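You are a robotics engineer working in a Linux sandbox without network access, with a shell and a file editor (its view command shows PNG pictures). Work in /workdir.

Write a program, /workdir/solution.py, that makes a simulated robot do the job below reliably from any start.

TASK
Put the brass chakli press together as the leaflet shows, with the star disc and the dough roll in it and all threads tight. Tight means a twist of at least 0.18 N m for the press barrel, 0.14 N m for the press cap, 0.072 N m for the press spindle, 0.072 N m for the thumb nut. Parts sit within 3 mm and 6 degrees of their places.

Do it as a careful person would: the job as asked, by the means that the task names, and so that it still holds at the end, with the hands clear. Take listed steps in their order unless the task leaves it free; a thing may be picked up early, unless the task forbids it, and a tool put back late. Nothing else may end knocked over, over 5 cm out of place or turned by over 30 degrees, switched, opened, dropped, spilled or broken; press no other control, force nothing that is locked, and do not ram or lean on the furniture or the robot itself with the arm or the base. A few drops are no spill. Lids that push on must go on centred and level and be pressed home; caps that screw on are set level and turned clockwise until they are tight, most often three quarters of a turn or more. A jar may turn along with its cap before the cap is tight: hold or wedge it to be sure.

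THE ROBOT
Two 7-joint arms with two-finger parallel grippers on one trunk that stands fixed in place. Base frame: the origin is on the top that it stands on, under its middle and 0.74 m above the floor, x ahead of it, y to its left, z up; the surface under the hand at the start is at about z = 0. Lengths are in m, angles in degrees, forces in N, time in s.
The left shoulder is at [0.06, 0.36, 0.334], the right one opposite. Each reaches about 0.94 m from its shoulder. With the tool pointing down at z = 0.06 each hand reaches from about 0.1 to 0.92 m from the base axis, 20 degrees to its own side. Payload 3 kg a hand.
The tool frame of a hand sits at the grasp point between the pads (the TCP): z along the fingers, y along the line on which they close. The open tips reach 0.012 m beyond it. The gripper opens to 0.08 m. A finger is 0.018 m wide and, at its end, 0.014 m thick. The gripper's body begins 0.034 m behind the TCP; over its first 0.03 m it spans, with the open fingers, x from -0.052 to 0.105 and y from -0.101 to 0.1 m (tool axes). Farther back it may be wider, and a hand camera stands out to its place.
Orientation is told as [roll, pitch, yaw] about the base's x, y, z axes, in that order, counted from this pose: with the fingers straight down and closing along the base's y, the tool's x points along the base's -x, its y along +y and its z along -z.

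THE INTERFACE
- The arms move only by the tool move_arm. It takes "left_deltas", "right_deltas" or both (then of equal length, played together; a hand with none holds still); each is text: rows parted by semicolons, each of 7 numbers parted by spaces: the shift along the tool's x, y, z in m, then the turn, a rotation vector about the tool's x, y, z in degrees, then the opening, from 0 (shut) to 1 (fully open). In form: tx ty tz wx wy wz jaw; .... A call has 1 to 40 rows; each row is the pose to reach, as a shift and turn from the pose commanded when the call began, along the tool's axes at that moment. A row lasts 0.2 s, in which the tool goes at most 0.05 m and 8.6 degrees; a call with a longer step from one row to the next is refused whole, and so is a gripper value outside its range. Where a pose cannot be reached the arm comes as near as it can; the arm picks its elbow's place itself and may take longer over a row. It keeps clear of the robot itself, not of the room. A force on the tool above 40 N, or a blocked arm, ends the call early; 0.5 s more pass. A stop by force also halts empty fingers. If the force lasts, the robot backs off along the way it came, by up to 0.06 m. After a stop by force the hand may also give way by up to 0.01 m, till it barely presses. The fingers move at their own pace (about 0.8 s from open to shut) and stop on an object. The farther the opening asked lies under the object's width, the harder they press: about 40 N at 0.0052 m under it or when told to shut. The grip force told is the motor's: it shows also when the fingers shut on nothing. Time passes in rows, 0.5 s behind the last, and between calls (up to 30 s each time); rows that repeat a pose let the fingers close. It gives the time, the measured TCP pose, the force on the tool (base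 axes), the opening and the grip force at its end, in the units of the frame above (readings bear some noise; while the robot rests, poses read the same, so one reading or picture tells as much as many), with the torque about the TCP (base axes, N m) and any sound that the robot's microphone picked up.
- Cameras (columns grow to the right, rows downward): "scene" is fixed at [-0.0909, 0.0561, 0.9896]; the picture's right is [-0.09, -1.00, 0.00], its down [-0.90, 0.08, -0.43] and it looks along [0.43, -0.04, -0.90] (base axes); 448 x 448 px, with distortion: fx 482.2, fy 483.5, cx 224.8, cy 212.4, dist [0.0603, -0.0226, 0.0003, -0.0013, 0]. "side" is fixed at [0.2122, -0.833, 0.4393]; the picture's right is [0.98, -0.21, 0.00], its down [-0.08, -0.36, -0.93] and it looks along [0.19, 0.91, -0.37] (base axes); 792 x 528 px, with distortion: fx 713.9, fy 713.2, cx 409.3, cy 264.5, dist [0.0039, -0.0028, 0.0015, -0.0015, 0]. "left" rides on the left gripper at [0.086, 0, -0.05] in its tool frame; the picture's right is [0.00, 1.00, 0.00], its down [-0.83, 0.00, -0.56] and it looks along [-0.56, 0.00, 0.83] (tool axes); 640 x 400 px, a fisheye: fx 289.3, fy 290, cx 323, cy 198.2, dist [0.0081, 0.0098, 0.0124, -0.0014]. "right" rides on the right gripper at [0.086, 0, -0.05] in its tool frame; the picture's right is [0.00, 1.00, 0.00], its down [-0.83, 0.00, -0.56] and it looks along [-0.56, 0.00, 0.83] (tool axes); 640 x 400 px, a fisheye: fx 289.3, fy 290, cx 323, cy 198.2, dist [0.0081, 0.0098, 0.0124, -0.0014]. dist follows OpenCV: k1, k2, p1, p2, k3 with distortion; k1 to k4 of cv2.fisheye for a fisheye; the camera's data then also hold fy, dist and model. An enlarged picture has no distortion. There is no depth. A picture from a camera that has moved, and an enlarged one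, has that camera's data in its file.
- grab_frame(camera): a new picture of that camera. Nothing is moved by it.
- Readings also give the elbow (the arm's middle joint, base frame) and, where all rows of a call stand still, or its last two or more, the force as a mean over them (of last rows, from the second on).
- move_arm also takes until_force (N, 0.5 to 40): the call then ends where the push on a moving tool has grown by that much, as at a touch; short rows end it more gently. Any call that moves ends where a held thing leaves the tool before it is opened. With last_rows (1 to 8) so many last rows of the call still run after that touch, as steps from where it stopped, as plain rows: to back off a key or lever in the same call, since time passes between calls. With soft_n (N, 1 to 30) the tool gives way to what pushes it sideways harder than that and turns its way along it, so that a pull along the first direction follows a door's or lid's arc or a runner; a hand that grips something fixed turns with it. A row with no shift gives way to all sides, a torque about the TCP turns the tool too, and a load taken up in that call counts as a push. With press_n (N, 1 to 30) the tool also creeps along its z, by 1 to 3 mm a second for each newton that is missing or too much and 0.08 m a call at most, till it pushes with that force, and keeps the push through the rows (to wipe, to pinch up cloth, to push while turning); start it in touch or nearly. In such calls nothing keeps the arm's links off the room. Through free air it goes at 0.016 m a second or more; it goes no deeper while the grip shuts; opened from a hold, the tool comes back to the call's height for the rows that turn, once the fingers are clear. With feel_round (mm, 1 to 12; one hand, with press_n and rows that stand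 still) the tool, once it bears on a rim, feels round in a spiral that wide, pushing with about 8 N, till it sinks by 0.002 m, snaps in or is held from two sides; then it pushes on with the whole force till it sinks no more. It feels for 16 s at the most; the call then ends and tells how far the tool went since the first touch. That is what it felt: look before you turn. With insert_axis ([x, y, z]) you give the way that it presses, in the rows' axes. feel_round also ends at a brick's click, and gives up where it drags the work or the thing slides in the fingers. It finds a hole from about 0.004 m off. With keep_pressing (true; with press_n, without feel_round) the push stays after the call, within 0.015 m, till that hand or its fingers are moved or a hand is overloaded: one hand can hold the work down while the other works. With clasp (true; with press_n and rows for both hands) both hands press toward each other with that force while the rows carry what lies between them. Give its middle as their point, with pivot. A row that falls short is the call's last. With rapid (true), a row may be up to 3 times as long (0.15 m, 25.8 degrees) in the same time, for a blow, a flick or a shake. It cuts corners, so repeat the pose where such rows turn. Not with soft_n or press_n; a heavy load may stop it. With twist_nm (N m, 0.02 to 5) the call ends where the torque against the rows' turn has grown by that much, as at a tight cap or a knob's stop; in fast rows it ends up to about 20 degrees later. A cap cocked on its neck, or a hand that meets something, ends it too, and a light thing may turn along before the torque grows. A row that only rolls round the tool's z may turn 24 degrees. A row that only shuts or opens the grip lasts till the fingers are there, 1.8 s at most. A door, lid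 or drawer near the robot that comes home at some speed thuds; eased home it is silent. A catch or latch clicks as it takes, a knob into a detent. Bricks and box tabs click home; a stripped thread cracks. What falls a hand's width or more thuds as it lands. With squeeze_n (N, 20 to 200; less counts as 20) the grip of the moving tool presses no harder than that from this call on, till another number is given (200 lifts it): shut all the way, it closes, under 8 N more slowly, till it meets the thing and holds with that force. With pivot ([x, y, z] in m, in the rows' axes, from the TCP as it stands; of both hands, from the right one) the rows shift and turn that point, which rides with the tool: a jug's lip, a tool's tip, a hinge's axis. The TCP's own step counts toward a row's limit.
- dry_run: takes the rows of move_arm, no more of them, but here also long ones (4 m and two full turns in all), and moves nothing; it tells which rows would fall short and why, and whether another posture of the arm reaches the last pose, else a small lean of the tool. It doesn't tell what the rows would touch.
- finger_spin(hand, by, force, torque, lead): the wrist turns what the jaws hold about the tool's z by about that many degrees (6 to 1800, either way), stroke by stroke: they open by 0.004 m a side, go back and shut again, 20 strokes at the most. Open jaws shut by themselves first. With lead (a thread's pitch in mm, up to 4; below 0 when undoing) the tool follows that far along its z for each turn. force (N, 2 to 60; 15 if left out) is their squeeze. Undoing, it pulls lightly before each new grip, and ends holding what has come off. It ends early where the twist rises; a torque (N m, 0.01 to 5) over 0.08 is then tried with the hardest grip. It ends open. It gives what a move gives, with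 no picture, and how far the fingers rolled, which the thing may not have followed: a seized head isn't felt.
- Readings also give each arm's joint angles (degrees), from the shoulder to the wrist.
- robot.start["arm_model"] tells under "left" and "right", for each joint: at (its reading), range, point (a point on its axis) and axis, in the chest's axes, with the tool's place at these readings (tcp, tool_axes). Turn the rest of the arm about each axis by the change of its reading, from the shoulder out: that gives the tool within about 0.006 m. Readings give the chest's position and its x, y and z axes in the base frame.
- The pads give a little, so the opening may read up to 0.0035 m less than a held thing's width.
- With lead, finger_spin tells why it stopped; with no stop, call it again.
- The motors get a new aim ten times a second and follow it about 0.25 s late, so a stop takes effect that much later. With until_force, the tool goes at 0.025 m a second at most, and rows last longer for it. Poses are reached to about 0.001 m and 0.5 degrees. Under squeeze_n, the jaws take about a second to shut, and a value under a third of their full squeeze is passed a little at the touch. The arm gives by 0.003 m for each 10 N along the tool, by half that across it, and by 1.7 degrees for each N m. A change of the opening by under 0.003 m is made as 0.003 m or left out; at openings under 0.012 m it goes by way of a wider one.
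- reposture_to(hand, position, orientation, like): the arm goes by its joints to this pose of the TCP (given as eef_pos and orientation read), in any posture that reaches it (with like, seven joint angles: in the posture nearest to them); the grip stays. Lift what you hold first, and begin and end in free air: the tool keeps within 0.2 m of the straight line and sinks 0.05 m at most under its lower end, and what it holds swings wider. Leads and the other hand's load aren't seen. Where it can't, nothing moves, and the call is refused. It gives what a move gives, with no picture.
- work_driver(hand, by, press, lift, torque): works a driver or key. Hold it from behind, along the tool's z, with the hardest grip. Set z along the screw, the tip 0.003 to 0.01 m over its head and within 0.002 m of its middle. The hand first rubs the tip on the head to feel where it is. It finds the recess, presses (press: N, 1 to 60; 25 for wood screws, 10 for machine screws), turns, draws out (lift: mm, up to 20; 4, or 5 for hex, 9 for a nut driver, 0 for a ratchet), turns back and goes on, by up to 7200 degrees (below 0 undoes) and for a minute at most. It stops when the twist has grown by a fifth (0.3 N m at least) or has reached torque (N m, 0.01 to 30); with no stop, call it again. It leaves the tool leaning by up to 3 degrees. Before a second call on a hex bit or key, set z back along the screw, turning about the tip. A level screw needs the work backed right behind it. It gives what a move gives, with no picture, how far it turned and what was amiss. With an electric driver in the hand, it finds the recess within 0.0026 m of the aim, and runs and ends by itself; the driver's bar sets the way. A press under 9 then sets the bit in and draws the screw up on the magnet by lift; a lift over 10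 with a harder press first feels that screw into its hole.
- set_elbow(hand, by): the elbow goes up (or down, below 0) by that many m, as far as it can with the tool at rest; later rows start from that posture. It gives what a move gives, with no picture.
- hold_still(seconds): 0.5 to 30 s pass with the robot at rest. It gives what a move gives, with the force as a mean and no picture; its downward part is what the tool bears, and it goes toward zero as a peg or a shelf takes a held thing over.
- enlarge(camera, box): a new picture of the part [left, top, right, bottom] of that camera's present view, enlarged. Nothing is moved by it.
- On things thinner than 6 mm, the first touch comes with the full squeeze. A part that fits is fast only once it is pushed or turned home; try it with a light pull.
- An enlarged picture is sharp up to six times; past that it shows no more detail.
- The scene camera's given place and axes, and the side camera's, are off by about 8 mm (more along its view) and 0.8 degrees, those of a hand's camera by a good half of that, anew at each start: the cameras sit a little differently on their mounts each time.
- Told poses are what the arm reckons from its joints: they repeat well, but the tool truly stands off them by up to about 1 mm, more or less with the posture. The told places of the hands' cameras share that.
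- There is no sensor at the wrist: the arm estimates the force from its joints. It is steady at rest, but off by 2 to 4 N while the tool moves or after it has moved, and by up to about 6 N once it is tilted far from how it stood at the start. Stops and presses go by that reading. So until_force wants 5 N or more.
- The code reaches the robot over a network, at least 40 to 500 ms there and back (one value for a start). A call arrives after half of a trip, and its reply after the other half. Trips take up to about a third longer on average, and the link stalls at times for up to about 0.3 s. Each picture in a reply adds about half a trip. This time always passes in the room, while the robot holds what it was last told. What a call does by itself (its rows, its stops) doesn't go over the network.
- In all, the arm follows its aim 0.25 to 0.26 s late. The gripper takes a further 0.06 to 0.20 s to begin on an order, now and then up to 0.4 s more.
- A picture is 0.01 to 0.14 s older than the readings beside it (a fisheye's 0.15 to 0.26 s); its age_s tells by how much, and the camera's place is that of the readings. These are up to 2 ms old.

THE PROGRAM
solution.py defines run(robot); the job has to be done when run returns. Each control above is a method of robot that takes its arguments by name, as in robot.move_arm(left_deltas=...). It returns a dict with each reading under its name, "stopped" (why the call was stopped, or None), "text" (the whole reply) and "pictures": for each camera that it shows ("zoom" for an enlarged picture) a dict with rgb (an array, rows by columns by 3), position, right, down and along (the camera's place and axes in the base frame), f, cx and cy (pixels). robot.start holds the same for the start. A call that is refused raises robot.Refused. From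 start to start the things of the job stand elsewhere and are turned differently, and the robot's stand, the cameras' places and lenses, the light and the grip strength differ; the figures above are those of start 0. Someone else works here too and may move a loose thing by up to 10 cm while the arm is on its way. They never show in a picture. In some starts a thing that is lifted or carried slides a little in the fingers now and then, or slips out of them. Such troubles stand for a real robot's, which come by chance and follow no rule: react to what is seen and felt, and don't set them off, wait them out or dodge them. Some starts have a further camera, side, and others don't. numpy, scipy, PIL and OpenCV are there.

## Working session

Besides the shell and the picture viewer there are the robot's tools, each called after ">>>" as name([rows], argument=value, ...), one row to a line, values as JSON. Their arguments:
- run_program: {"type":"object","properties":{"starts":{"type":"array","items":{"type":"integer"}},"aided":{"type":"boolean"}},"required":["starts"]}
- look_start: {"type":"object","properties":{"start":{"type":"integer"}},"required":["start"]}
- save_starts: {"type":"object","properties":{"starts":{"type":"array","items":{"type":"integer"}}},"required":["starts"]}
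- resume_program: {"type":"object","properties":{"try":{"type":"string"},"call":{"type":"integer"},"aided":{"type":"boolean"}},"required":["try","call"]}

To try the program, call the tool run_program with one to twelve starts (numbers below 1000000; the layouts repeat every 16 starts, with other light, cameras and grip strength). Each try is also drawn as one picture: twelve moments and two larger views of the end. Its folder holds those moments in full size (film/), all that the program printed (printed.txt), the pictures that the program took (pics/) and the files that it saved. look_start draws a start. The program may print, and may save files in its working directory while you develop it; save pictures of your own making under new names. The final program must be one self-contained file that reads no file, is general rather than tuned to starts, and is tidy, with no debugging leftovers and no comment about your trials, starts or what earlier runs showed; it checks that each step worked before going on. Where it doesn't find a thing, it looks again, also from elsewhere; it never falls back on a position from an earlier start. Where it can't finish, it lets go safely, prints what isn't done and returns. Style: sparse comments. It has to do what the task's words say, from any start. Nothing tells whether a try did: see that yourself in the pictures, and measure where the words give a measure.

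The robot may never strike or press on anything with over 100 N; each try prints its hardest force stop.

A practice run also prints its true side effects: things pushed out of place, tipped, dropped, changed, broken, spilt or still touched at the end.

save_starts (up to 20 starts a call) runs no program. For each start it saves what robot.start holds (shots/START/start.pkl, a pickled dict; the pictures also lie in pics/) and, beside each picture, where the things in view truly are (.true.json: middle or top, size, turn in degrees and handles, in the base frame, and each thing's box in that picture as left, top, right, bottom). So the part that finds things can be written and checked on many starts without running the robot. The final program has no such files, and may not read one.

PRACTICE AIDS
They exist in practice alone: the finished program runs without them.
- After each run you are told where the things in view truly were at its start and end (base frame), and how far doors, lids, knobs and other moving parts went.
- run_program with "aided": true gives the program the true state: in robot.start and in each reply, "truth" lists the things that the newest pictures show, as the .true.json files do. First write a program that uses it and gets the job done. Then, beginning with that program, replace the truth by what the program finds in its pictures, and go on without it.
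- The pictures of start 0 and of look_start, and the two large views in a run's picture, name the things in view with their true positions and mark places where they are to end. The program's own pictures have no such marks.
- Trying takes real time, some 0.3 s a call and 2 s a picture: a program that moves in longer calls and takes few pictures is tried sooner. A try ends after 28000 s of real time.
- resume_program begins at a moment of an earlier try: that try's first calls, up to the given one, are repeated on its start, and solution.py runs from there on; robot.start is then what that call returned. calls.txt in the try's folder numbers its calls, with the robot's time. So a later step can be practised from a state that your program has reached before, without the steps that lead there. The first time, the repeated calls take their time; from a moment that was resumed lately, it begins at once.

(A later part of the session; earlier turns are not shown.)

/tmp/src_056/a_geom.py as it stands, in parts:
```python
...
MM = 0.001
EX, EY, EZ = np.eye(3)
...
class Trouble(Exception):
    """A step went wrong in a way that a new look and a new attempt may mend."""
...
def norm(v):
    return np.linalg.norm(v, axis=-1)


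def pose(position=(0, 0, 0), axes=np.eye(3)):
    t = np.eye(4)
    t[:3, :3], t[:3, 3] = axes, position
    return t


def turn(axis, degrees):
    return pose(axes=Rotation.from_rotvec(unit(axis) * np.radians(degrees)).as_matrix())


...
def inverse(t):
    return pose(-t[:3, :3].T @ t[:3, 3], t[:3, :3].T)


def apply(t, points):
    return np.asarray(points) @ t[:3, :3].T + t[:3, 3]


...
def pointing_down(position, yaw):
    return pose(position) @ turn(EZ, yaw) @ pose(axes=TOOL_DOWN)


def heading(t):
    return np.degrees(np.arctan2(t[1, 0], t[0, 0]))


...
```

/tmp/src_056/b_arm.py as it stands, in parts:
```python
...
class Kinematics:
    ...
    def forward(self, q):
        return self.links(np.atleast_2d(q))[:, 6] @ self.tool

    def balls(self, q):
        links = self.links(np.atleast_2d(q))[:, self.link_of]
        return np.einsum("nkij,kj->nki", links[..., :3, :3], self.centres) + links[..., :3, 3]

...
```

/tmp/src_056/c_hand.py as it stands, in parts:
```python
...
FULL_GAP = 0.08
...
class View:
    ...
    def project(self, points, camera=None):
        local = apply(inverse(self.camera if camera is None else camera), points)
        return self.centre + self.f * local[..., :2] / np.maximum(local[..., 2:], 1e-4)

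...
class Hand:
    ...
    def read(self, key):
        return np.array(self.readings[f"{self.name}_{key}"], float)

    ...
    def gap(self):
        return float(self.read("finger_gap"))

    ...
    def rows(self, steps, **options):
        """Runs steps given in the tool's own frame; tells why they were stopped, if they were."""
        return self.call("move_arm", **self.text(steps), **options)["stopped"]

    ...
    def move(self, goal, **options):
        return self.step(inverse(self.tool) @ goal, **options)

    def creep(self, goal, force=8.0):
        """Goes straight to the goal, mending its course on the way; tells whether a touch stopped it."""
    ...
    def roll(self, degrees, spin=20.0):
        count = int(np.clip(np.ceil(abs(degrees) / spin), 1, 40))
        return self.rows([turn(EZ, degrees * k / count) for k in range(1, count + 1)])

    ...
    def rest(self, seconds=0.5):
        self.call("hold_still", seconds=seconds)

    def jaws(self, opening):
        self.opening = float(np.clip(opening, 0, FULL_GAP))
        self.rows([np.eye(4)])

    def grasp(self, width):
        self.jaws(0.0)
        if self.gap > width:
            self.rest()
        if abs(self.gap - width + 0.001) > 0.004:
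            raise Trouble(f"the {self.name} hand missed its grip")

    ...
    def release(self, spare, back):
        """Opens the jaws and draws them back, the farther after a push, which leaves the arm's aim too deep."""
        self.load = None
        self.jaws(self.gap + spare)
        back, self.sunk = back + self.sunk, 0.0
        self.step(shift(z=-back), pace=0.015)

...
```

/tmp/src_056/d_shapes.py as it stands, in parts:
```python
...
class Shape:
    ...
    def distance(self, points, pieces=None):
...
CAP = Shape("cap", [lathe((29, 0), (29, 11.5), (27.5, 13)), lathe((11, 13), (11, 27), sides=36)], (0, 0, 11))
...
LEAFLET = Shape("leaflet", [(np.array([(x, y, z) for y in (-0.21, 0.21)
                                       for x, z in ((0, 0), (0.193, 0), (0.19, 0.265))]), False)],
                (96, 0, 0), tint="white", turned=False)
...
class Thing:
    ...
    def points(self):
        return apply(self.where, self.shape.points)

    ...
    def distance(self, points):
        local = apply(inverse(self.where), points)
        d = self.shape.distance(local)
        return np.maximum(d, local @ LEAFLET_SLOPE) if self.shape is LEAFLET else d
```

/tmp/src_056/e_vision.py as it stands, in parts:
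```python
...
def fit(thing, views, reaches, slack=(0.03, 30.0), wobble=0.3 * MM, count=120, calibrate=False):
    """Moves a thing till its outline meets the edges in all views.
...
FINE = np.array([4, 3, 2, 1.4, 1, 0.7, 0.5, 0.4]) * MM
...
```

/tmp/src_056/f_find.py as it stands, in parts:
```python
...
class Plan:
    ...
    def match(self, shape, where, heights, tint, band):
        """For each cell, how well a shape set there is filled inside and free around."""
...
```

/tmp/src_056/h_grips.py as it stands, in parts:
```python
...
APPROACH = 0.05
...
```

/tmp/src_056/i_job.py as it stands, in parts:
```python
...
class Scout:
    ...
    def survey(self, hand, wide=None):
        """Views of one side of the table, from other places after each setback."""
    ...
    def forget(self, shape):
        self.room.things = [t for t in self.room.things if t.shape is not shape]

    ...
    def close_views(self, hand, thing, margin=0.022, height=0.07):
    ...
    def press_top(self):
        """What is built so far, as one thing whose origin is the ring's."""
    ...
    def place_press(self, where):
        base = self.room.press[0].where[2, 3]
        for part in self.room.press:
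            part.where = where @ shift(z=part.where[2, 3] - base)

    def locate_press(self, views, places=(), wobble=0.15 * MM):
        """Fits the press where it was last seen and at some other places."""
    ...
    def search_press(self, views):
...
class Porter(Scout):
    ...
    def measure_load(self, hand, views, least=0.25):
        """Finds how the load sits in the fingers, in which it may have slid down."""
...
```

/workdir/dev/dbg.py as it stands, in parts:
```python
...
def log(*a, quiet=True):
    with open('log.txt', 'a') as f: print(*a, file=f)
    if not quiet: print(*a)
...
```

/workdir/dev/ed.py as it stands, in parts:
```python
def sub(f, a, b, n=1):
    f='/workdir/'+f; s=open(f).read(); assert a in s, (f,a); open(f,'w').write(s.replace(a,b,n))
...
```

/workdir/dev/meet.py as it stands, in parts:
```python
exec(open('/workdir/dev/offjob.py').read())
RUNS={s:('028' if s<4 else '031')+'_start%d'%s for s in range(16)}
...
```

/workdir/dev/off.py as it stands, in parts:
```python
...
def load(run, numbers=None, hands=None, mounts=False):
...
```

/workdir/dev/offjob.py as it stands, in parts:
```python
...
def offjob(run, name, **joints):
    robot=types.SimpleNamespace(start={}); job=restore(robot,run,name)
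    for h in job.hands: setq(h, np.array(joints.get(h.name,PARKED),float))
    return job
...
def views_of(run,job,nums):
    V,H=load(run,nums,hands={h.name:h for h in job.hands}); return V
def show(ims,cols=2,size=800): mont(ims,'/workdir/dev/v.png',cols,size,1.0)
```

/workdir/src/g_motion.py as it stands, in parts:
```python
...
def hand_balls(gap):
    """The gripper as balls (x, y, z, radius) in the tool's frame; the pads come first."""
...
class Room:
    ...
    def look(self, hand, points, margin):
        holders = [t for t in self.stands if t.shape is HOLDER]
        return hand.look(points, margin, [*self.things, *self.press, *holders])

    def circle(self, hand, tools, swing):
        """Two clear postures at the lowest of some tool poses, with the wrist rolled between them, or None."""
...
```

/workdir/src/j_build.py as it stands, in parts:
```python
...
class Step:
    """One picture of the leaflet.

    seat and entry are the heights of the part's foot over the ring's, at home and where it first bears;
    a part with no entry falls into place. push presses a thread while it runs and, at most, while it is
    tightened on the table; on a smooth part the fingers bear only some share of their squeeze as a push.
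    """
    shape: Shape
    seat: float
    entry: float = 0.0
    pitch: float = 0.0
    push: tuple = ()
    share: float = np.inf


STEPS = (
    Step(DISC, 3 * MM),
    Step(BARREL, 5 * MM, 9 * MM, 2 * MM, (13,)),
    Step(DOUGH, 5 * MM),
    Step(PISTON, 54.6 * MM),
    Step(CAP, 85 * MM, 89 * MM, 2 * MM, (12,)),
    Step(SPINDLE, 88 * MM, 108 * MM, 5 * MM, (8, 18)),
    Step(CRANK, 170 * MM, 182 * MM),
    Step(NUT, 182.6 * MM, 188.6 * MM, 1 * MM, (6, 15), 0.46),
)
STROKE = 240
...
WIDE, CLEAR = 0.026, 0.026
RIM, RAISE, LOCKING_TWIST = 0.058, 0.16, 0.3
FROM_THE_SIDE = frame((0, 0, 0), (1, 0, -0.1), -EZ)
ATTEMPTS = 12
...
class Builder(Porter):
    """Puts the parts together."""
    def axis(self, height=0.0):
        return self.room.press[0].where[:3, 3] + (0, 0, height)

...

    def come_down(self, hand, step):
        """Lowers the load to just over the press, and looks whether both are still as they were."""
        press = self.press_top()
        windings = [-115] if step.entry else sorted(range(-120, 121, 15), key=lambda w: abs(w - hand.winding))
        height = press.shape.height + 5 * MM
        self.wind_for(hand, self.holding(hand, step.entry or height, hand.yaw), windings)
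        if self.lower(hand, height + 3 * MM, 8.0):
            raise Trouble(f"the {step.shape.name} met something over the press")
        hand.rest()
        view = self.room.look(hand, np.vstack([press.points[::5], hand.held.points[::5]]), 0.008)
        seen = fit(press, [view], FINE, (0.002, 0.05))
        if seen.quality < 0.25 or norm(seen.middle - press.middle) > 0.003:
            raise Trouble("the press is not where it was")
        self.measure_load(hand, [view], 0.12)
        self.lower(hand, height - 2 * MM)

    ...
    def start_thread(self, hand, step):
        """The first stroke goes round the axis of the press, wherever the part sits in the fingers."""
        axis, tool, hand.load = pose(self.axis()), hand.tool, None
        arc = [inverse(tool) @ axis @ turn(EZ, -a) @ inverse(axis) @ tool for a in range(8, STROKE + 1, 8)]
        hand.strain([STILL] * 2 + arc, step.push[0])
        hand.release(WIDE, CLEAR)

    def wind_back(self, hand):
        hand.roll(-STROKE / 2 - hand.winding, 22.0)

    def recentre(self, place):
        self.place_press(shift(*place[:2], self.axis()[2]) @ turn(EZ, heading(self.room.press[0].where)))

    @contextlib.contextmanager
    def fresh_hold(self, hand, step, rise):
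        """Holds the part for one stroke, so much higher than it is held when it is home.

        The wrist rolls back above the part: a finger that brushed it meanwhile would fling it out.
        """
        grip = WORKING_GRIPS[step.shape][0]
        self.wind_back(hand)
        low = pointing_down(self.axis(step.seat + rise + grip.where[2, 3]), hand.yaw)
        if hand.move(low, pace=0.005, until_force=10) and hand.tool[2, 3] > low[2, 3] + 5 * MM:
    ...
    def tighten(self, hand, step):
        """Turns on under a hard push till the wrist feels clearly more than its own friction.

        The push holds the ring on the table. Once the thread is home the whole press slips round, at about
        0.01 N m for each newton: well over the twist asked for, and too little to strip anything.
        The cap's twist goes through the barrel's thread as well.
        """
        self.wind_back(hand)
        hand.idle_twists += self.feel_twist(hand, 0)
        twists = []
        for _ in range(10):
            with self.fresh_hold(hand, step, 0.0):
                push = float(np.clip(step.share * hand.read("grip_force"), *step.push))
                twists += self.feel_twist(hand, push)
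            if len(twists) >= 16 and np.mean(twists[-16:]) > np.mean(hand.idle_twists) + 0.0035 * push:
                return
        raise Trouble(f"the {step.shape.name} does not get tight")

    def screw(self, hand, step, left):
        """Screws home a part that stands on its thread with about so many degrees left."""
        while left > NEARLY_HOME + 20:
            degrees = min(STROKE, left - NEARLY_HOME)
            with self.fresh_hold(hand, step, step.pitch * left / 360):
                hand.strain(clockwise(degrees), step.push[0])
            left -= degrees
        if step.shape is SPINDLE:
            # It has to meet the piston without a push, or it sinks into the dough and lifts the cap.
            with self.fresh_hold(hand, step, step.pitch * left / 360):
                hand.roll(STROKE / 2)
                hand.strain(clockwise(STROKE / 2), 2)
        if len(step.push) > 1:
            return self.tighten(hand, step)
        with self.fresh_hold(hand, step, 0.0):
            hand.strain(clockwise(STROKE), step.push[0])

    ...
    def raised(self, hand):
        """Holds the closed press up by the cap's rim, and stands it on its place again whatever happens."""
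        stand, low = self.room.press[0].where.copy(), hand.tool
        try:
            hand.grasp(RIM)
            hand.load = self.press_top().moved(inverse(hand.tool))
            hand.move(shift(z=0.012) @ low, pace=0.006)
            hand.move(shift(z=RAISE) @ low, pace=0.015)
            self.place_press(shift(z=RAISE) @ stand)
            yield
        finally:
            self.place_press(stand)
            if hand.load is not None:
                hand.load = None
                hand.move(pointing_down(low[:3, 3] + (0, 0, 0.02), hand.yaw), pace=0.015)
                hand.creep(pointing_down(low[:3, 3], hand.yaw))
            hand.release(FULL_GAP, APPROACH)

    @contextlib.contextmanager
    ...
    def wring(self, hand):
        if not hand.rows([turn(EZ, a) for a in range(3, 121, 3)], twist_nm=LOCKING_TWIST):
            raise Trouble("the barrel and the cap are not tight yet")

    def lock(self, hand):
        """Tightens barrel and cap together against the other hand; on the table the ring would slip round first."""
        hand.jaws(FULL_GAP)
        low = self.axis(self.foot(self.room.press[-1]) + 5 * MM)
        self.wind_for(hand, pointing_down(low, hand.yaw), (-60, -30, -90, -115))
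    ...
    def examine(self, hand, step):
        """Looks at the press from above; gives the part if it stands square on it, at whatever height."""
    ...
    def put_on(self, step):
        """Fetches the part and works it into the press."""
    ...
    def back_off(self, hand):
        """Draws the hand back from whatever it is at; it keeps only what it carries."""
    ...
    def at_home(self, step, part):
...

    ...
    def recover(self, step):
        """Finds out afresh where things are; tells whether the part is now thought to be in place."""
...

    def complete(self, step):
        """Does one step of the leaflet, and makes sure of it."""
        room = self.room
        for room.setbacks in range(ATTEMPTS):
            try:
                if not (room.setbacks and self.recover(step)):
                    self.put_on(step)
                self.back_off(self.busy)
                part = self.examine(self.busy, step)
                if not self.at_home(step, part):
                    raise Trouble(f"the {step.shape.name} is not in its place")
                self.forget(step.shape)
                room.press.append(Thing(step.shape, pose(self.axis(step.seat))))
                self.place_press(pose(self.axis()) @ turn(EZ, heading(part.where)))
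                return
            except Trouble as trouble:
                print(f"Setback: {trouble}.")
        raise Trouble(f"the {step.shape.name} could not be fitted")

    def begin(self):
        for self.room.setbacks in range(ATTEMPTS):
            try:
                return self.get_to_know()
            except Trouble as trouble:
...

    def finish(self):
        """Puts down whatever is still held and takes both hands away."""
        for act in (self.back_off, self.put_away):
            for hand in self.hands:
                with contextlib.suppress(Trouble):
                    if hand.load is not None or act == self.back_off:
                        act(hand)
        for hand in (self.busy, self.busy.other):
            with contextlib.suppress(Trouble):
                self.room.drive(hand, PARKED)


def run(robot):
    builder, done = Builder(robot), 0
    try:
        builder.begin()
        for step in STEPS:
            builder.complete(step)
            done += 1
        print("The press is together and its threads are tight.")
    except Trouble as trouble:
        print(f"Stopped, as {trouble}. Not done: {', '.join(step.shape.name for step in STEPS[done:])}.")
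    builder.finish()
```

```bash
cd /workdir && for s in 9 12 14 15; do echo "=== $s"; cat runs/060_start$s/printed.txt | cut -c1-900; done; for s in 0 11 13 1 9 12 14 15; do grep -h "^>> wring" -A1 runs/060_start$s/log.txt | tail -1 | cut -c1-200; done
```

```text
=== 9
Setback: the star disc slipped out of the hand.
Setback: the cap slipped out of the hand.
G 25 25 F [-1.5 -0.9 -6.9] [-0.9 -3.2 -1.7] before 10/-1 -0.18,-0.12
stop at 2 12/-3 -0.29,0.21
4:0.16,-0.20 7:0.43,-0.49 [12/-1] 10:0.52,-0.45 13:0.59,-0.60 [13/-1] 17:0.34,-0.23 19:0.27,-0.35 [13/0] 22:0.76,-0.64 25:0.62,-0.61 [15/-1] 28:0.55,-0.62 31:0.62,-0.57 [16/-1] 34:0.41,-0.36 37:0.61,-0.51 [17/-1] 40:0.44,-0.54 43:0.33,-0.59 [17/-1] 47:0.18,-0.46 49:0.64,-0.73 [17/-1]
end 17/-1 [0.285, 0.035, 0.007] 0
dropped from 0.06 17/-1 [0.283, 0.035, 0.007] 0
=== 12
G 45 45 F [-0.4  1.6 -6.6] [ 0.2 -0.1 -2.6] before 3/-9 0.02,0.52
stop at 13 6/0 -0.03,0.56
15:0.40,0.09 18:0.23,0.12 [7/1] 21:0.62,-0.19 24:0.78,-0.13 [10/0] 27:0.57,-0.06 30:0.55,-0.02 [10/0] 33:0.22,0.37 36:0.25,0.29 [10/0] 39:0.17,0.33 42:0.21,0.37 [11/0] 45:0.15,0.39 48:0.68,-0.02 [10/0] 50:0.84,-0.09 53:0.59,-0.22 [11/0] 56:0.82,-0.10 59:0.49,0.05 [11/0]
end 11/0 [0.284, 0.031, 0.007] 0
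dropped from 0.16 11/0 [0.283, 0.031, 0.007] 0
=== 14
G 21 21 F [-0.9  1.7 -5.3] [-5.2 -2.4  1.1] before 5/-15 -0.16,-0.46
stop at 21 10/0 -0.30,-0.22
23:0.05,-0.53 27:0.00,-0.43 [9/0] 30:0.05,-0.47 32:0.31,-0.80 [11/0] 35:0.47,-0.94 39:0.22,-0.78 [13/1] 42:0.13,-0.93 45:0.18,-1.23 [14/0] 47:0.33,-1.07 50:0.28,-1.02 [15/0] 54:0.27,-1.02 56:0.32,-1.04 [15/0] 60:0.27,-0.83 63:0.24,-0.64 [15/0] 66:-0.05,-0.46 69:0.08,-0.69 [15/0]
end 15/0 [0.284, -0.068, 0.007] 0
dropped from 0.06 15/0 [0.285, -0.069, 0.007] 0
=== 15
Setback: the barrel is not where it was.
Setback: the dough roll slipped in the hand.
G 37 37 F [-0.7  3.5 -6.5] [-1.2 -1.8  1.5] before 6/-10 -0.10,-0.42
stop at 10 6/-1 -0.15,-0.10
12:0.31,-0.68 15:0.45,-0.78 [10/-1] 18:0.62,-0.93 21:0.64,-1.11 [13/-1] 24:0.64,-1.10 26:0.49,-0.81 [14/0] 30:0.69,-1.15 33:0.60,-1.04 [15/0] 36:0.24,-0.47 39:0.39,-0.38 [16/-1] 42:0.11,-0.29 45:0.07,-0.28 [15/0] 48:0.51,-0.80 51:0.43,-0.89 [16/-1] 54:0.52,-0.83 57:0.52,-0.86 [16/-1]
end 17/-1 [0.287, 0.033, 0.007] 0
dropped from 0.06 17/-1 [0.287, 0.034, 0.007] 0
   #403 move_arm 40 rows to 0 0 0 0 0 120 0 {'twist_nm': 0.3} -> l t692.1 p[0.2359, 0.0289, 0.2494] o[-0.1, 0.0, -57.0] F[-0.8, -0.6, -5.4] Tz-0.24 gap0.0574 g20.0 q[57, -24, 5, 156, 3, 47, 3] STOP in
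   #524 move_arm 40 rows to 0 0 0 0 0 120 0 {'twist_nm': 0.3} -> l t945.1 p[0.2356, -0.0176, 0.2495] o[-0.2, 0.3, -66.9] F[-0.5, 0.2, -6.1] Tz0.15 gap0.0578 g32.7 q[52, -16, 14, 149, 5, 47, -6] STOP i
   #463 move_arm 40 rows to 0 0 0 0 0 120 0 {'twist_nm': 0.3} -> l t769.0 p[0.2842, 0.0322, 0.2495] o[0.2, 0.1, -41.4] F[-1.4, 1.1, -8.8] Tz0.27 gap0.0570 g37.4 q[45, -20, 11, 152, 5, 47, 11] STOP in 
   #441 move_arm 40 rows to 0 0 0 0 0 120 0 {'twist_nm': 0.3} -> r t709.0 p[0.2874, 0.1317, 0.2502] o[-0.2, -0.3, 165.3] F[-0.2, 1.5, -7.7] Tz0.19 gap0.0573 g43.1 q[57, 5, 8, 126, 0, 50, -100] STOP in
   #411 move_arm 40 rows to 0 0 0 0 0 120 0 {'twist_nm': 0.3} -> l t656.6 p[0.2849, 0.0326, 0.2496] o[0.0, 0.2, -34.0] F[-1.5, -1.5, -6.8] Tz0.29 gap0.0568 g25.0 q[26, -22, 30, 152, 15, 48, 10] STOP i
   #404 move_arm 40 rows to 0 0 0 0 0 120 0 {'twist_nm': 0.3} -> l t644.5 p[0.2837, 0.0334, 0.2495] o[-0.2, 0.0, -45.7] F[1.3, -1.0, -8.5] Tz0.03 gap0.0579 g18.0 q[29, -22, 27, 153, 13, 48, 0] STOP in
   #379 move_arm 40 rows to 0 0 0 0 0 120 0 {'twist_nm': 0.3} -> l t681.8 p[0.284, -0.0687, 0.249] o[0.2, 0.0, -71.1] F[-1.3, 1.6, -5.7] Tz0.30 gap0.0578 g20.9 q[27, -6, 35, 137, 4, 47, -12] STOP in r
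   #455 move_arm 40 rows to 0 0 0 0 0 120 0 {'twist_nm': 0.3} -> l t863.5 p[0.2872, 0.031, 0.2493] o[0.2, -0.2, -41.2] F[-2.4, 2.2, -8.8] Tz0.15 gap0.0569 g18.2 q[25, -22, 31, 152, 15, 48, 3] STOP in 
```

```bash
cd /workdir && cp -r src /tmp/src_060 && cat dev/ed.py dev/mk.sh && python3 - <<'EOF'
exec(open('dev/ed.py').read())
f='src/j_build.py'
sub(f,'''    a part with no entry falls into place. push presses a thread while it runs and, at most, while it is
    tightened on the table; on a smooth part the fingers bear only some share of their squeeze as a push.
    """
    shape: Shape
    seat: float
    entry: float = 0.0
    pitch: float = 0.0
    push: tuple = ()
    share: float = np.inf
''','''    a part with no entry falls into place. push presses a thread while it runs, and hard_push, if it has one,
    while it is tightened on the table; on a smooth part the fingers bear only a share of their squeeze as a push.
    """
    shape: Shape
    seat: float
    entry: float = 0.0
    pitch: float = 0.0
    push: float = 0.0
    hard_push: float = 0.0
    share: float = np.inf
''')
sub(f,'(13,)),','13),'); sub(f,'(12,)),','12),'); sub(f,'(8, 18)),','8, 18),'); sub(f,'(6, 15), 0.46','6, 15, 0.46')
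s=open(f).read().replace('step.push[0]','step.push').replace('*step.push))','step.push, step.hard_push))').replace('if len(step.push) > 1:','if step.hard_push:')
open(f,'w').write(s)
sub(f,'RIM, RAISE, LOCKING_TWIST = 0.058, 0.16, 0.3','RIM, RAISE, LOCKING_TWIST = 0.058, 0.16, 0.55')
sub(f,'''        The push holds the ring on the table. Once the thread is home the whole press slips round, at about
        0.01 N m for each newton: well over the twist asked for, and too little to strip anything.
        The cap's twist goes through the barrel's thread as well.
''','''        The push holds the ring on the table. Once the thread is home the whole press slips round,
        at a twist over the one asked for and too small to strip anything.
''')
sub(f,'''    def come_down(self, hand, step):''','''    def stands_still(self, view):
        press = self.press_top()
        seen = fit(press, [view], FINE, (0.002, 0.05))
        return seen.quality > 0.25 and norm(seen.middle - press.middle) < 0.003

    def come_down(self, hand, step):''')
sub(f,'''        seen = fit(press, [view], FINE, (0.002, 0.05))
        if seen.quality < 0.25 or norm(seen.middle - press.middle) > 0.003:
            raise Trouble("the press is not where it was")
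        self.measure_load(hand, [view], 0.12)''','''        if not self.stands_still(view):
            raise Trouble("the press is not where it was")
        self.measure_load(hand, [view], 0.12)''')
sub(f,'''    @contextlib.contextmanager
    def raised(self, hand):''','''    def stand_down(self, hand, low):
        """Stands the press on the table and lets go of it, anew if it clings to a finger."""
        hand.load = None
        hand.move(pointing_down(low + (0, 0, 0.02), hand.yaw), pace=0.015)
        for again in range(3):
            hand.creep(pointing_down(low - (0, 0, 1 * MM), hand.yaw))
            if again:
                hand.grasp(RIM)
            hand.release(FULL_GAP, 0.035)
            hand.rest()
            if self.stands_still(self.room.look(hand, self.press_top().points[::5], 0.015)):
                return
        raise Trouble("the press is not where it was")

    @contextlib.contextmanager
    def raised(self, hand):''')
sub(f,'''                hand.load = None
                hand.move(pointing_down(low[:3, 3] + (0, 0, 0.02), hand.yaw), pace=0.015)
                hand.creep(pointing_down(low[:3, 3], hand.yaw))
            hand.release(FULL_GAP, APPROACH)
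''','''                self.stand_down(hand, low[:3, 3])
''')
sub(f,'''        if not hand.rows([turn(EZ, a) for a in range(3, 121, 3)], twist_nm=LOCKING_TWIST):
            raise Trouble("the barrel and the cap are not tight yet")

    def lock(self, hand):
        """Tightens barrel and cap together against the other hand; on the table the ring would slip round first."""
        hand.jaws(FULL_GAP)
''','''        """Turns the cap little by little till both wrists feel a firm twist, or a lasting one as the fingers slip."""
        def twist():
            return -(hand.roll_torque + hand.other.read("wrist_torque")[2]) / 2

        hand.rest()
        idle, felt = twist(), [0.0] * 8
        while hand.winding < STROKE / 2 - 8:
            hand.roll(3, 1.5)
            felt.append(twist() - idle)
            if np.mean(felt[-2:]) > LOCKING_TWIST or np.mean(felt[-8:]) > 0.7 * LOCKING_TWIST:
                return
        raise Trouble("the barrel and the cap are not tight yet")

    def lock(self):
        """Tightens barrel and cap together against the other hand; on the table the ring would slip round first."""
        hand = self.busy
        if self.room.setbacks:
            hand.opening = FULL_GAP
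            self.back_off(hand)
            self.search_press(self.survey(hand) + self.survey(hand.other))
            self.locate_press(self.close_views(hand, self.press_top()))
        hand.jaws(FULL_GAP)
''')
s=open(f).read()
a=s.index('    def complete(self, step):'); b=s.index('    def finish(self):')
s=s[:a]+'''    def complete(self, step):
        """Does one step of the leaflet, and makes sure of it."""
        if not (self.room.setbacks and self.recover(step)):
            self.put_on(step)
        self.back_off(self.busy)
        part = self.examine(self.busy, step)
        if not self.at_home(step, part):
            raise Trouble(f"the {step.shape.name} is not in its place")
        self.forget(step.shape)
        self.room.press.append(Thing(step.shape, pose(self.axis(step.seat))))
        self.place_press(pose(self.axis()) @ turn(EZ, heading(part.where)))

    def persist(self, act):
        """Tries something again after each setback; tells whether it was done in the end."""
        for self.room.setbacks in range(ATTEMPTS):
            try:
                act()
                return True
            except Trouble as trouble:
                print(f"Setback: {trouble}.")
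        return False

'''+s[b:]
a=s.index('def run(robot):')
s=s[:a]+'''def run(robot):
    builder = Builder(robot)
    jobs = [("finding the parts", builder.get_to_know)]
    for step in STEPS:
        jobs.append((f"fitting the {step.shape.name}", partial(builder.complete, step)))
        if step.shape is CAP:
            jobs.append(("tightening the barrel and the cap", builder.lock))
    while jobs and builder.persist(jobs[0][1]):
        del jobs[0]
    builder.finish()
    print(f"Not done: {', '.join(name for name, _ in jobs)}." if jobs else "The press is together and its threads are tight.")
'''
open(f,'w').write(s)
EOF
sed -n 1,25p src/a_geom.py
```

```text
def sub(f, a, b, n=1):
    f='/workdir/'+f; s=open(f).read(); assert a in s, (f,a); open(f,'w').write(s.replace(a,b,n))
def cut(f, a, b, new):
    f='/workdir/'+f; s=open(f).read(); i=s.index(a); j=s.index(b,i) if b else len(s); open(f,'w').write(s[:i]+new+s[j:])
#!/bin/bash
cd /workdir; cat src/*.py dev/dbg.py "$@" > solution.py; python3 -m py_compile solution.py && date
"""Puts the brass chakli press together with two arms and their wrist cameras."""
import contextlib
from dataclasses import dataclass, field, replace

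import cv2
import numpy as np
from scipy.sparse.csgraph import dijkstra
from scipy.spatial.transform import Rotation

MM = 0.001
EX, EY, EZ = np.eye(3)
HANDS = ("left", "right")
TOOL_DOWN = np.diag([-1.0, 1.0, -1.0])


class Trouble(Exception):
    """A step went wrong in a way that a new look and a new attempt may mend."""


class Refusal(Trouble):
    """The robot did not take a call."""


# ---------------------------------------------------------------- geometry
```

```bash
cd /workdir && python3 - <<'EOF'
exec(open('dev/ed.py').read())
f='src/j_build.py'
sub('src/a_geom.py','from dataclasses import dataclass, field, replace\n','from dataclasses import dataclass, field, replace\nfrom functools import partial\n')
sub(f,'''            hand.opening = FULL_GAP
            self.back_off(hand)
''','''            self.back_off(hand)
''')
sub(f,'''        hand.move(pointing_down(low + (0, 0, 0.02), hand.yaw), pace=0.015)
''','''        hand.move(pointing_down(low + (0, 0, 0.02), hand.yaw), pace=0.015)
        if hand.gap < RIM / 2:
            raise Trouble("the press slipped out of the hand")
''')
EOF
awk '/#105 /,/#135 /' runs/060_start11/log.txt | cut -c1-260 | sed 's/  */ /g'
```

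```text
 #105 view 31
 #106 reposture_to -> r t175.7 p[0.2354, -0.0199, 0.0839] o[-0.2, 0.1, 19.8] F[-1.8, 0.0, 1.0] Tz-0.06 gap0.0673 g0.1 q[55, 6, 7, 159, -3, 16, 45] 
 #107 hold_still {'seconds': 0.5} -> r t176.9 p[0.2354, -0.0199, 0.0839] o[-0.2, 0.1, 19.9] F[-1.8, 0.1, 1.0] Tz-0.07 gap0.0673 g0.0 q[55, 6, 7, 159, -3, 16, 45] 
 #108 view 32
<< examine 1.4s star disc foot [236.2 -20. 2. ] lean 0.0 axis [0. 0. 1.] head 0.0 q 0.00
>> at_home star disc star disc
<< at_home 0.0s 
<< complete 3.5s 
 #109 hold_still {'seconds': 0.5} -> l t179.3 p[0.2612, 0.2869, 0.6723] o[0.0, 0.0, -65.0] F[-0.6, -0.4, -0.5] Tz-0.03 gap0.0799 g0.0 q[20, -45, 0, 105, 0, 120, -45] 
CHECKPOINT star call 109 t 179.3
TRUTH ring [235, -20] t0 z[0, 14] | star disc [236, -20] t0 z[3, 5] | dough roll [237, 372] t94 z[-9, 49] | piston [139, 222] t23 z[-3, 50] | crank [251, -318] t0 z[8, 51] | barrel [404, -268] t90 z[-2, 52] | cap [154, -234] t0 z[8, 35] | spindle [310, -300] t
>> complete barrel
>> put_on barrel
>> fetch barrel
>> likely_hand barrel
>> plan_pick barrel 
<< plan_pick 1.2s barrel foot [ 405. -223.6 23.8] lean 89.5 axis [-0.024 -1. 0.008] head 88.6 q 0.77 | pick right cost 5.5 around 165 slant -50 open 58
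<< likely_hand 1.2s 
 #110 move_arm 1 rows to 0 0 0 0 0 0 1 -> r t181.7 p[0.2354, -0.0199, 0.0839] o[-0.2, 0.1, 19.9] F[-1.8, 0.0, 1.0] Tz-0.06 gap0.0799 g0.2 q[55, 6, 7, 159, -3, 16, 45] 
>> inspect right barrel
 #111 reposture_to -> r t184.5 p[0.404, -0.2692, 0.1192] o[0.0, 0.0, 39.7] F[-1.4, 1.0, -0.4] Tz-0.04 gap0.0799 g0.0 q[18, -5, -3, 164, -1, 21, -24] 
 #112 hold_still {'seconds': 0.5} -> r t185.9 p[0.404, -0.2688, 0.1192] o[-0.1, 0.0, 39.7] F[-1.4, 0.9, -0.3] Tz-0.06 gap0.0799 g0.0 q[18, -5, -3, 164, -1, 21, -24] 
 #113 view 33
 #114 reposture_to -> r t189.7 p[0.4041, -0.2687, 0.1194] o[0.1, 0.0, -60.0] F[0.2, 2.0, -0.5] Tz-0.02 gap0.0799 g0.2 q[9, -5, 6, 164, 2, 21, 74] 
 #115 hold_still {'seconds': 0.5} -> r t191.0 p[0.4041, -0.2687, 0.1194] o[0.1, 0.0, -59.9] F[0.1, 1.9, -0.6] Tz-0.01 gap0.0799 g0.0 q[9, -5, 6, 164, 2, 21, 74] 
 #116 view 34
<< inspect 0.4s barrel foot [ 403.1 -313.3 24.9] lean 90.3 axis [ 0.025 1. -0.005] head 88.6 q 0.70
>> plan_pick barrel 
<< plan_pick 4.2s barrel foot [ 403.1 -313.3 24.9] lean 90.3 axis [ 0.025 1. -0.005] head 88.6 q 0.70 | pick right cost 4.7 around 15 slant 120 open 66
>> pick_up barrel 
 #117 move_arm 1 rows to 0 0 0 0 0 0 0.82 -> r t196.9 p[0.4041, -0.2687, 0.1194] o[0.1, 0.0, -59.9] F[0.2, 1.9, -0.6] Tz-0.01 gap0.0660 g0.1 q[9, -5, 6, 164, 2, 21, 74] 
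 #118 reposture_to -> r t199.1 p[0.4146, -0.326, 0.1902] o[-17.0, 28.7, -99.9] F[-3.0, 0.0, 1.0] Tz0.02 gap0.0660 g0.2 q[-2, -9, -4, 152, 33, 59, 66] 
 #119 reposture_to -> r t200.7 p[0.4148, -0.3259, 0.0702] o[-17.3, 28.8, -99.7] F[0.6, 0.6, 0.3] Tz-0.21 gap0.0660 g0.1 q[-1, 12, -2, 150, 45, 44, 52] 
 #120 hold_still {'seconds': 0.5} -> r t201.9 p[0.4148, -0.326, 0.0705] o[-17.2, 28.7, -99.7] F[0.6, 0.6, 0.2] Tz-0.21 gap0.0660 g0.0 q[-1, 12, -2, 150, 45, 44, 52] 
 #121 view 35
 fit(pick_up) barrel foot [ 403.1 -313. 25.2] lean 90.1 axis [ 0.021 1. -0.002] head 86.1 q 0.77
 fit(pick_up) barrel foot [ 403.1 -313.2 25. ] lean 90.1 axis [ 0.022 1. -0.002] head 22.2 q 0.72
 #122 move_arm 9 rows to -0.0003 0.0002 0.0411 0.15 0.09 0.15 0.82 {'until_force': 8.0} -> r t205.1 p[0.4061, -0.3055, 0.0352] o[-17.2, 28.7, -99.8] F[-0.8, -0.4, -0.4] Tz-0.27 gap0.0660 g0.1 q[-3, 17, 3, 150, 52, 39, 48] 
 #123 move_arm 3 rows to 0.0001 -0.0001 0.0053 0.2 0.06 0.07 0.82 {'until_force': 8.0} -> r t206.5 p[0.4046, -0.3031, 0.0315] o[-17.8, 28.7, -100.0] F[-0.7, 0.7, 0.3] Tz-0.28 gap0.0660 g0.1 q[-2, 18, 3, 150, 52, 39, 48] 
 #124 move_arm 3 rows to 0.0001 0.0005 0.0037 -0.31 0.01 -0.1 0.82 {'until_force': 8.0} -> r t207.9 p[0.405, -0.3018, 0.0281] o[-17.3, 28.7, -100.3] F[-0.8, 0.2, 0.9] Tz-0.24 gap0.0660 g0.0 q[-3, 19, 4, 150, 53, 38, 47] 
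 #125 move_arm 1 rows to 0 0 0 0 0 0 0 -> r t209.8 p[0.4048, -0.3018, 0.0281] o[-17.4, 28.7, -100.3] F[-0.5, 0.0, 0.6] Tz-0.24 gap0.0490 g33.0 q[-3, 19, 4, 150, 53, 38, 47] 
 #126 move_arm 2 rows to 0.0058 -0.0032 -0.01 0 0 0 0 -> r t211.0 p[0.4048, -0.301, 0.0397] o[-17.4, 28.6, -100.3] F[0.8, 0.4, -1.9] Tz0.01 gap0.0490 g32.8 q[-2, 16, 3, 151, 52, 39, 49] 
 #127 move_arm 4 rows to 0.0278 -0.0152 -0.0486 0 0 0 0 -> r t212.6 p[0.4042, -0.3013, 0.0981] o[-17.3, 28.6, -100.2] F[-2.0, -0.8, -1.0] Tz0.05 gap0.0490 g33.3 q[-2, 5, 2, 154, 45, 45, 57] 
<< pick_up 0.3s 
>> set_down right 
 #128 reposture_to -> r t214.0 p[0.4036, -0.3012, 0.1481] o[-17.3, 28.6, -100.3] F[0.5, -0.4, -3.2] Tz-0.09 gap0.0490 g33.2 q[-2, -4, 1, 155, 39, 52, 63] 
 #129 reposture_to -> r t215.9 p[0.3227, -0.1795, 0.0864] o[-17.2, 28.6, -10.2] F[-1.0, 0.7, -0.1] Tz-0.10 gap0.0490 g33.0 q[20, 10, 12, 148, 4, 55, 35] 
 #130 hold_still {'seconds': 0.5} -> r t217.2 p[0.3226, -0.1797, 0.0868] o[-17.2, 28.5, -10.1] F[-2.1, 1.9, -0.3] Tz-0.08 gap0.0490 g33.2 q[20, 10, 12, 148, 4, 55, 35] 
 #131 view 36
>> measure_load right 
 fit(measure_load) barrel foot [-10.6 0.1 -3. ] lean 58.4 axis [ 0.852 -0.006 0.524] head -27.1 q 0.63
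 fit(measure_load) barrel foot [-11.1 0.1 -2.8] lean 59.8 axis [ 0.864 -0.002 0.503] head -28.0 q 0.60
 fit(measure_load) barrel foot [-12.1 0.4 3.2] lean 61.9 axis [ 0.882 -0.004 0.471] head -29.6 q 0.55
 fit(measure_load) barrel foot [-12.4 0.4 4.8] lean 62.6 axis [ 0.888 -0.005 0.46 ] head -30.2 q 0.45
<< measure_load 0.1s barrel foot [-10.6 0.1 -3. ] lean 58.4 axis [ 0.852 -0.006 0.524] head -27.1 q 0.63
>> let_down right 
 #132 move_arm 9 rows to -0.0209 0.0104 0.0337 -0.16 1.66 0.1 0 {'until_force': 6.0} -> r t220.4 p[0.3242, -0.1803, 0.0453] o[-17.4, 30.2, -10.8] F[-2.4, 0.6, -0.6] Tz-0.22 gap0.0490 g32.7 q[20, 18, 11, 146, 3, 50, 35] 
 #133 move_arm 3 rows to -0.0028 0.0016 0.0044 -0.01 -0.15 0.02 0 {'until_force': 6.0} -> r t221.8 p[0.3246, -0.1806, 0.0398] o[-17.4, 30.2, -10.8] F[-2.6, 0.4, -2.3] Tz-0.11 gap0.0490 g33.2 q[20, 19, 11, 146, 3, 50, 35] 
 #134 move_arm 3 rows to -0.0012 0.0013 0.0024 -0.01 -0.15 0.02 0 {'until_force': 6.0} -> r t223.2 p[0.3241, -0.1794, 0.0372] o[-17.4, 30.2, -10.8] F[0.4, 2.3, -0.4] Tz-0.11 gap0.0490 g32.9 q[20, 19, 11, 146, 3, 49, 35] 
 #135 move_arm 1 rows to 0 0 0 0 0 0 0.79 -> r t224.5 p[0.3241, -0.1794, 0.0373] o[-17.3, 29.7, -10.7] F[-0.5, 0.9, 1.6] Tz-0.12 gap0.0629 g0.1 q[20, 19, 11, 146, 2, 49, 35] 
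```

```bash
cd /workdir && cat dev/offjob.py | head -40; cat > /tmp/leaf.py <<'EOF'
import pickle,glob,sys
for run in sys.argv[1:]:
    last=None
    for f in sorted(glob.glob('/workdir/runs/%s/v*.pkl'%run)):
        d=pickle.load(open(f,'rb'))
        L=[t for n,t in d['truth'].items() if 'leaflet' in n]
        if not L: continue
        k=(tuple(L[0]['centre']),L[0].get('yaw'))
        if last is None or max(abs(a-b) for a,b in zip(k[0],last[0]))>0.0015 or abs(k[1]-last[1])>1: print(run,f[-8:],d['call'],k); last=k
EOF
python3 /tmp/leaf.py $(ls runs | grep "^0\(5[3-9]\|60\)_") 2>&1 | awk '{c[$1]++; l[$1]=l[$1]"\n"$0} END{for(k in c) if(c[k]>1) print l[k]}'
```

```text
exec(open('/workdir/dev/off.py').read())
import os; os.chdir('/tmp')
exec(open('/workdir/dev/dbg.py').read().replace("def desc(t)","def desc_(t)"))
def offjob(run, name, **joints):
    robot=types.SimpleNamespace(start={}); job=restore(robot,run,name)
    for h in job.hands: setq(h, np.array(joints.get(h.name,PARKED),float))
    return job
def setq(h,q):
    T=h.arm.forward(q)[0]; h.readings.update({h.name+'_joint angles':q,h.name+'_eef_pos':T[:3,3],h.name+'_orientation':Rotation.from_matrix(T[:3,:3]@TOOL_DOWN).as_euler('xyz',degrees=True),h.name+'_finger_gap':h.opening})
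def views_of(run,job,nums):
    V,H=load(run,nums,hands={h.name:h for h in job.hands}); return V
def show(ims,cols=2,size=800): mont(ims,'/workdir/dev/v.png',cols,size,1.0)

056_start7 v001.pkl 7 ((0.551, -0.017, 0.133), -87.0)
056_start7 v053.pkl 299 ((0.556, -0.014, 0.133), -87.0)

053_start11 v001.pkl 7 ((0.525, -0.074, 0.133), -92.0)
053_start11 v036.pkl 138 ((0.526, -0.072, 0.133), -92.0)

060_start11 v001.pkl 7 ((0.525, -0.074, 0.133), -92.0)
060_start11 v036.pkl 131 ((0.529, -0.069, 0.133), -91.0)

055_start2 v001.pkl 7 ((0.574, -0.004, 0.133), -90.0)
055_start2 v038.pkl 134 ((0.579, -0.003, 0.133), -89.0)
```

```bash
cd /workdir && cat > /tmp/leaf2.py <<'EOF'
exec(open('/workdir/dev/offjob.py').read())
import re,sys
for run,lo,hi in (('060_start11',109,131),('053_start11',109,138),('055_start2',100,134),('056_start7',250,299)):
    job=offjob(run,'known'); room=job.room; L=room.leaflet
    print(run,'leaflet est',L.middle,heading(L.where))
    last={}
    for line in open('/workdir/runs/%s/log.txt'%run):
        m=re.match(r'\s+#(\d+) (\w+).* -> (\w) t.*gap([\d.]+) .*q\[([^\]]*)\]',line)
        if not m: continue
        n=int(m[1]); h=job.hands['lr'.index(m[3])]; q=np.array([float(x) for x in m[5].split(',')]); gap=float(m[4])
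        if lo<=n<=hi and m[3] in last and np.abs(q-last[m[3]]).max()>3:
            Q=np.linspace(last[m[3]],q,40); T=h.arm.forward(Q); b=hand_balls(gap)
            P=b[:,:3]@T[:,:3,:3].transpose(0,2,1)+T[:,None,:3,3]
            d=L.distance(P.reshape(-1,3)).reshape(40,-1)-b[:,3]; i,j=np.unravel_index(d.argmin(),d.shape)
            B=h.arm.balls(Q); d2=L.distance(B.reshape(-1,3)).reshape(40,-1)-h.arm.radii; i2,j2=np.unravel_index(d2.argmin(),d2.shape)
            if min(d.min(),d2.min())<0.04: print('  #%d %s hand %.0f mm at %d ball %s pos %s | arm %.0f at %d link %d pos %s'%(n,m[2],1000*d.min(),i,b[j]*1000,P[i,j],1000*d2.min(),i2,h.arm.link_of[j2],B[i2,j2]))
        last[m[3]]=q
EOF
python3 /tmp/leaf2.py; grep -n "_link_balls" -A28 src/b_arm.py | sed -n 30,75p
```

```text
060_start11 leaflet est [ 0.5246 -0.0743 -0.    ] -2.016648206776461
  #114 reposture_to hand 29 mm at 39 ball [-12.  91. -44.  10.] pos [ 0.4911 -0.236   0.1639] | arm 116 at 39 link 5 pos [ 0.406  -0.2701  0.2649]
  #118 reposture_to hand 17 mm at 17 ball [-12.  91. -44.  10.] pos [ 0.5062 -0.3075  0.1684] | arm 101 at 23 link 5 pos [ 0.4378 -0.3499  0.2878]
  #119 reposture_to hand 26 mm at 21 ball [ 6. 44.  9.  3.] pos [ 0.4643 -0.3117  0.1108] | arm 63 at 22 link 5 pos [ 0.4538 -0.3948  0.2443]
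  #122 move_arm hand 14 mm at 39 ball [ 6. 36.  9.  3.] pos [ 0.4438 -0.299   0.0242] | arm 50 at 39 link 5 pos [ 0.4391 -0.3811  0.1594]
  #127 move_arm hand 8 mm at 11 ball [ 6.  35.5  9.   3. ] pos [ 0.4384 -0.2922  0.0432] | arm 42 at 15 link 5 pos [ 0.4359 -0.3738  0.1843]
  #128 reposture_to hand 15 mm at 32 ball [ 11.  84. -55.  18.] pos [ 0.4972 -0.3166  0.166 ] | arm 62 at 0 link 5 pos [ 0.4347 -0.3725  0.2183]
  #129 reposture_to hand 14 mm at 3 ball [-12.  91. -44.  10.] pos [ 0.495  -0.3077  0.1481] | arm 78 at 18 link 5 pos [ 0.4347 -0.2654  0.2405]
053_start11 leaflet est [ 0.5246 -0.0738  0.0001] -1.836170383107973
  #113 reposture_to hand 30 mm at 39 ball [-12.  91. -44.  10.] pos [ 0.4905 -0.2345  0.1638] | arm 116 at 39 link 5 pos [ 0.4057 -0.2692  0.2649]
  #117 reposture_to hand 15 mm at 13 ball [-12.  91. -44.  10.] pos [ 0.5012 -0.3077  0.1571] | arm 96 at 23 link 5 pos [ 0.4355 -0.3764  0.276 ]
  #118 reposture_to hand 37 mm at 39 ball [ 6. 44.  9.  3.] pos [ 0.4565 -0.3215  0.0518] | arm 79 at 39 link 4 pos [ 0.4662 -0.3785  0.291 ]
  #121 move_arm hand 23 mm at 39 ball [ 6. 36.  9.  3.] pos [ 0.4439 -0.3078  0.0216] | arm 61 at 39 link 4 pos [ 0.4657 -0.3638  0.2578]
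  #126 move_arm hand 9 mm at 11 ball [ 6.  35.5  9.   3. ] pos [ 0.4409 -0.2932  0.0477] | arm 64 at 39 link 5 pos [ 0.4276 -0.3952  0.2051]
  #127 reposture_to hand 27 mm at 19 ball [ 13.8636  63.     -55.      18.    ] pos [ 0.4758 -0.3271  0.1553] | arm 64 at 5 link 5 pos [ 0.4284 -0.3951  0.2116]
  #128 reposture_to hand 11 mm at 39 ball [-12.  84. -55.  18.] pos [ 0.4948 -0.2981  0.1552] | arm 73 at 39 link 5 pos [ 0.4452 -0.36    0.2501]
  #129 move_arm hand 11 mm at 0 ball [-12.  84. -55.  18.] pos [ 0.4948 -0.2981  0.1552] | arm 73 at 0 link 5 pos [ 0.4452 -0.36    0.2501]
  #131 move_arm hand 25 mm at 39 ball [ -40.   35. -135.   28.] pos [ 0.4402 -0.127   0.1111] | arm 37 at 39 link 5 pos [ 0.4771 -0.1338  0.2226]
  #135 move_arm hand 13 mm at 39 ball [ -40.   35. -135.   28.] pos [ 0.4762 -0.1183  0.1405] | arm 25 at 39 link 5 pos [ 0.5133 -0.1262  0.2519]
  #136 reposture_to hand 13 mm at 0 ball [ -40.   35. -135.   28.] pos [ 0.4762 -0.1183  0.1405] | arm 25 at 0 link 5 pos [ 0.5133 -0.1262  0.2519]
055_start2 leaflet est [ 0.5746 -0.0042  0.0002] 0.42819915591126456
  #112 reposture_to hand 38 mm at 39 ball [-12.  91. -44.  10.] pos [ 0.5393 -0.0705  0.1687] | arm 125 at 3 link 5 pos [ 0.4485 -0.1025  0.2607]
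  #116 reposture_to hand 38 mm at 0 ball [-12.  91. -44.  10.] pos [ 0.5393 -0.0705  0.1687] | arm 126 at 0 link 5 pos [ 0.4525 -0.1051  0.2681]
  #117 reposture_to hand 35 mm at 39 ball [ 12.  91. -44.  10.] pos [ 0.536  -0.1368  0.1587] | arm 123 at 39 link 5 pos [ 0.4512 -0.1022  0.2599]
  #120 reposture_to hand 21 mm at 24 ball [ 93.   0. -61.  25.] pos [ 0.5469 -0.1007  0.175 ] | arm 120 at 26 link 5 pos [ 0.4545 -0.1     0.2598]
  #124 reposture_to hand 27 mm at 11 ball [ 93.   0. -61.  25.] pos [ 0.53   -0.1023  0.1614] | arm 126 at 7 link 5 pos [ 0.4374 -0.102   0.2468]
  #127 move_arm hand 12 mm at 39 ball [-6. 44.  9.  3.] pos [ 0.4899 -0.0769  0.0418] | arm 111 at 39 link 5 pos [ 0.4085 -0.0736  0.1799]
  #131 move_arm hand 6 mm at 0 ball [ 6. 50.  9.  3.] pos [ 0.4942 -0.0677  0.038 ] | arm 110 at 0 link 5 pos [ 0.4056 -0.0739  0.1735]
056_start7 leaflet est [ 0.5524 -0.0184 -0.0001] 2.70743224895728
  #288 reposture_to hand 30 mm at 27 ball [-12. -84. -55.  18.] pos [0.4922 0.0003 0.135 ] | arm 55 at 39 link 5 pos [0.4591 0.0474 0.1897]
  #291 move_arm hand 19 mm at 39 ball [ -40.  -35. -135.   28.] pos [ 0.4514 -0.0351  0.074 ] | arm 34 at 39 link 5 pos [0.459  0.0503 0.1547]
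  #295 move_arm hand 6 mm at 39 ball [ -40.  -35. -135.   28.] pos [0.4725 0.0062 0.0831] | arm 21 at 39 link 5 pos [0.4804 0.0914 0.1639]
  #297 reposture_to hand 6 mm at 0 ball [ -40.  -35. -135.   28.] pos [0.4725 0.0062 0.0831] | arm 21 at 0 link 5 pos [0.4804 0.0914 0.1639]
49-    def balls(self, q):
50-        links = self.links(np.atleast_2d(q))[:, self.link_of]
```

```bash
cd /workdir && cat > /tmp/leaf3.py <<'EOF'
exec(open('/workdir/dev/offjob.py').read())
ims=[]
for run,nums in (('060_start11',(33,35,36)),('055_start2',(36,37,38))):
    job=offjob(run,'known'); L=job.room.leaflet
    for v in views_of(run,job,nums):
        im=v.rgb.copy(); P=apply(L.where,LEAFLET.solids[0][0])
        for a in range(6):
            for b in range(a):
                S=np.linspace(P[a],P[b],60); loc=apply(inverse(v.camera),S); px=v.project(S)[loc[:,2]>0.02]
                for p in px:
                    if abs(p).max()<5000: cv2.circle(im,(int(p[0]),int(p[1])),2,(255,0,0),-1)
        ims.append(im)
show(ims,3,520)
EOF
python3 /tmp/leaf3.py; python3 - <<'EOF'
from PIL import Image
im=Image.open('/workdir/start0/pics/000_side.png'); print(im.size)
EOF
```

```text
(792, 528)
```

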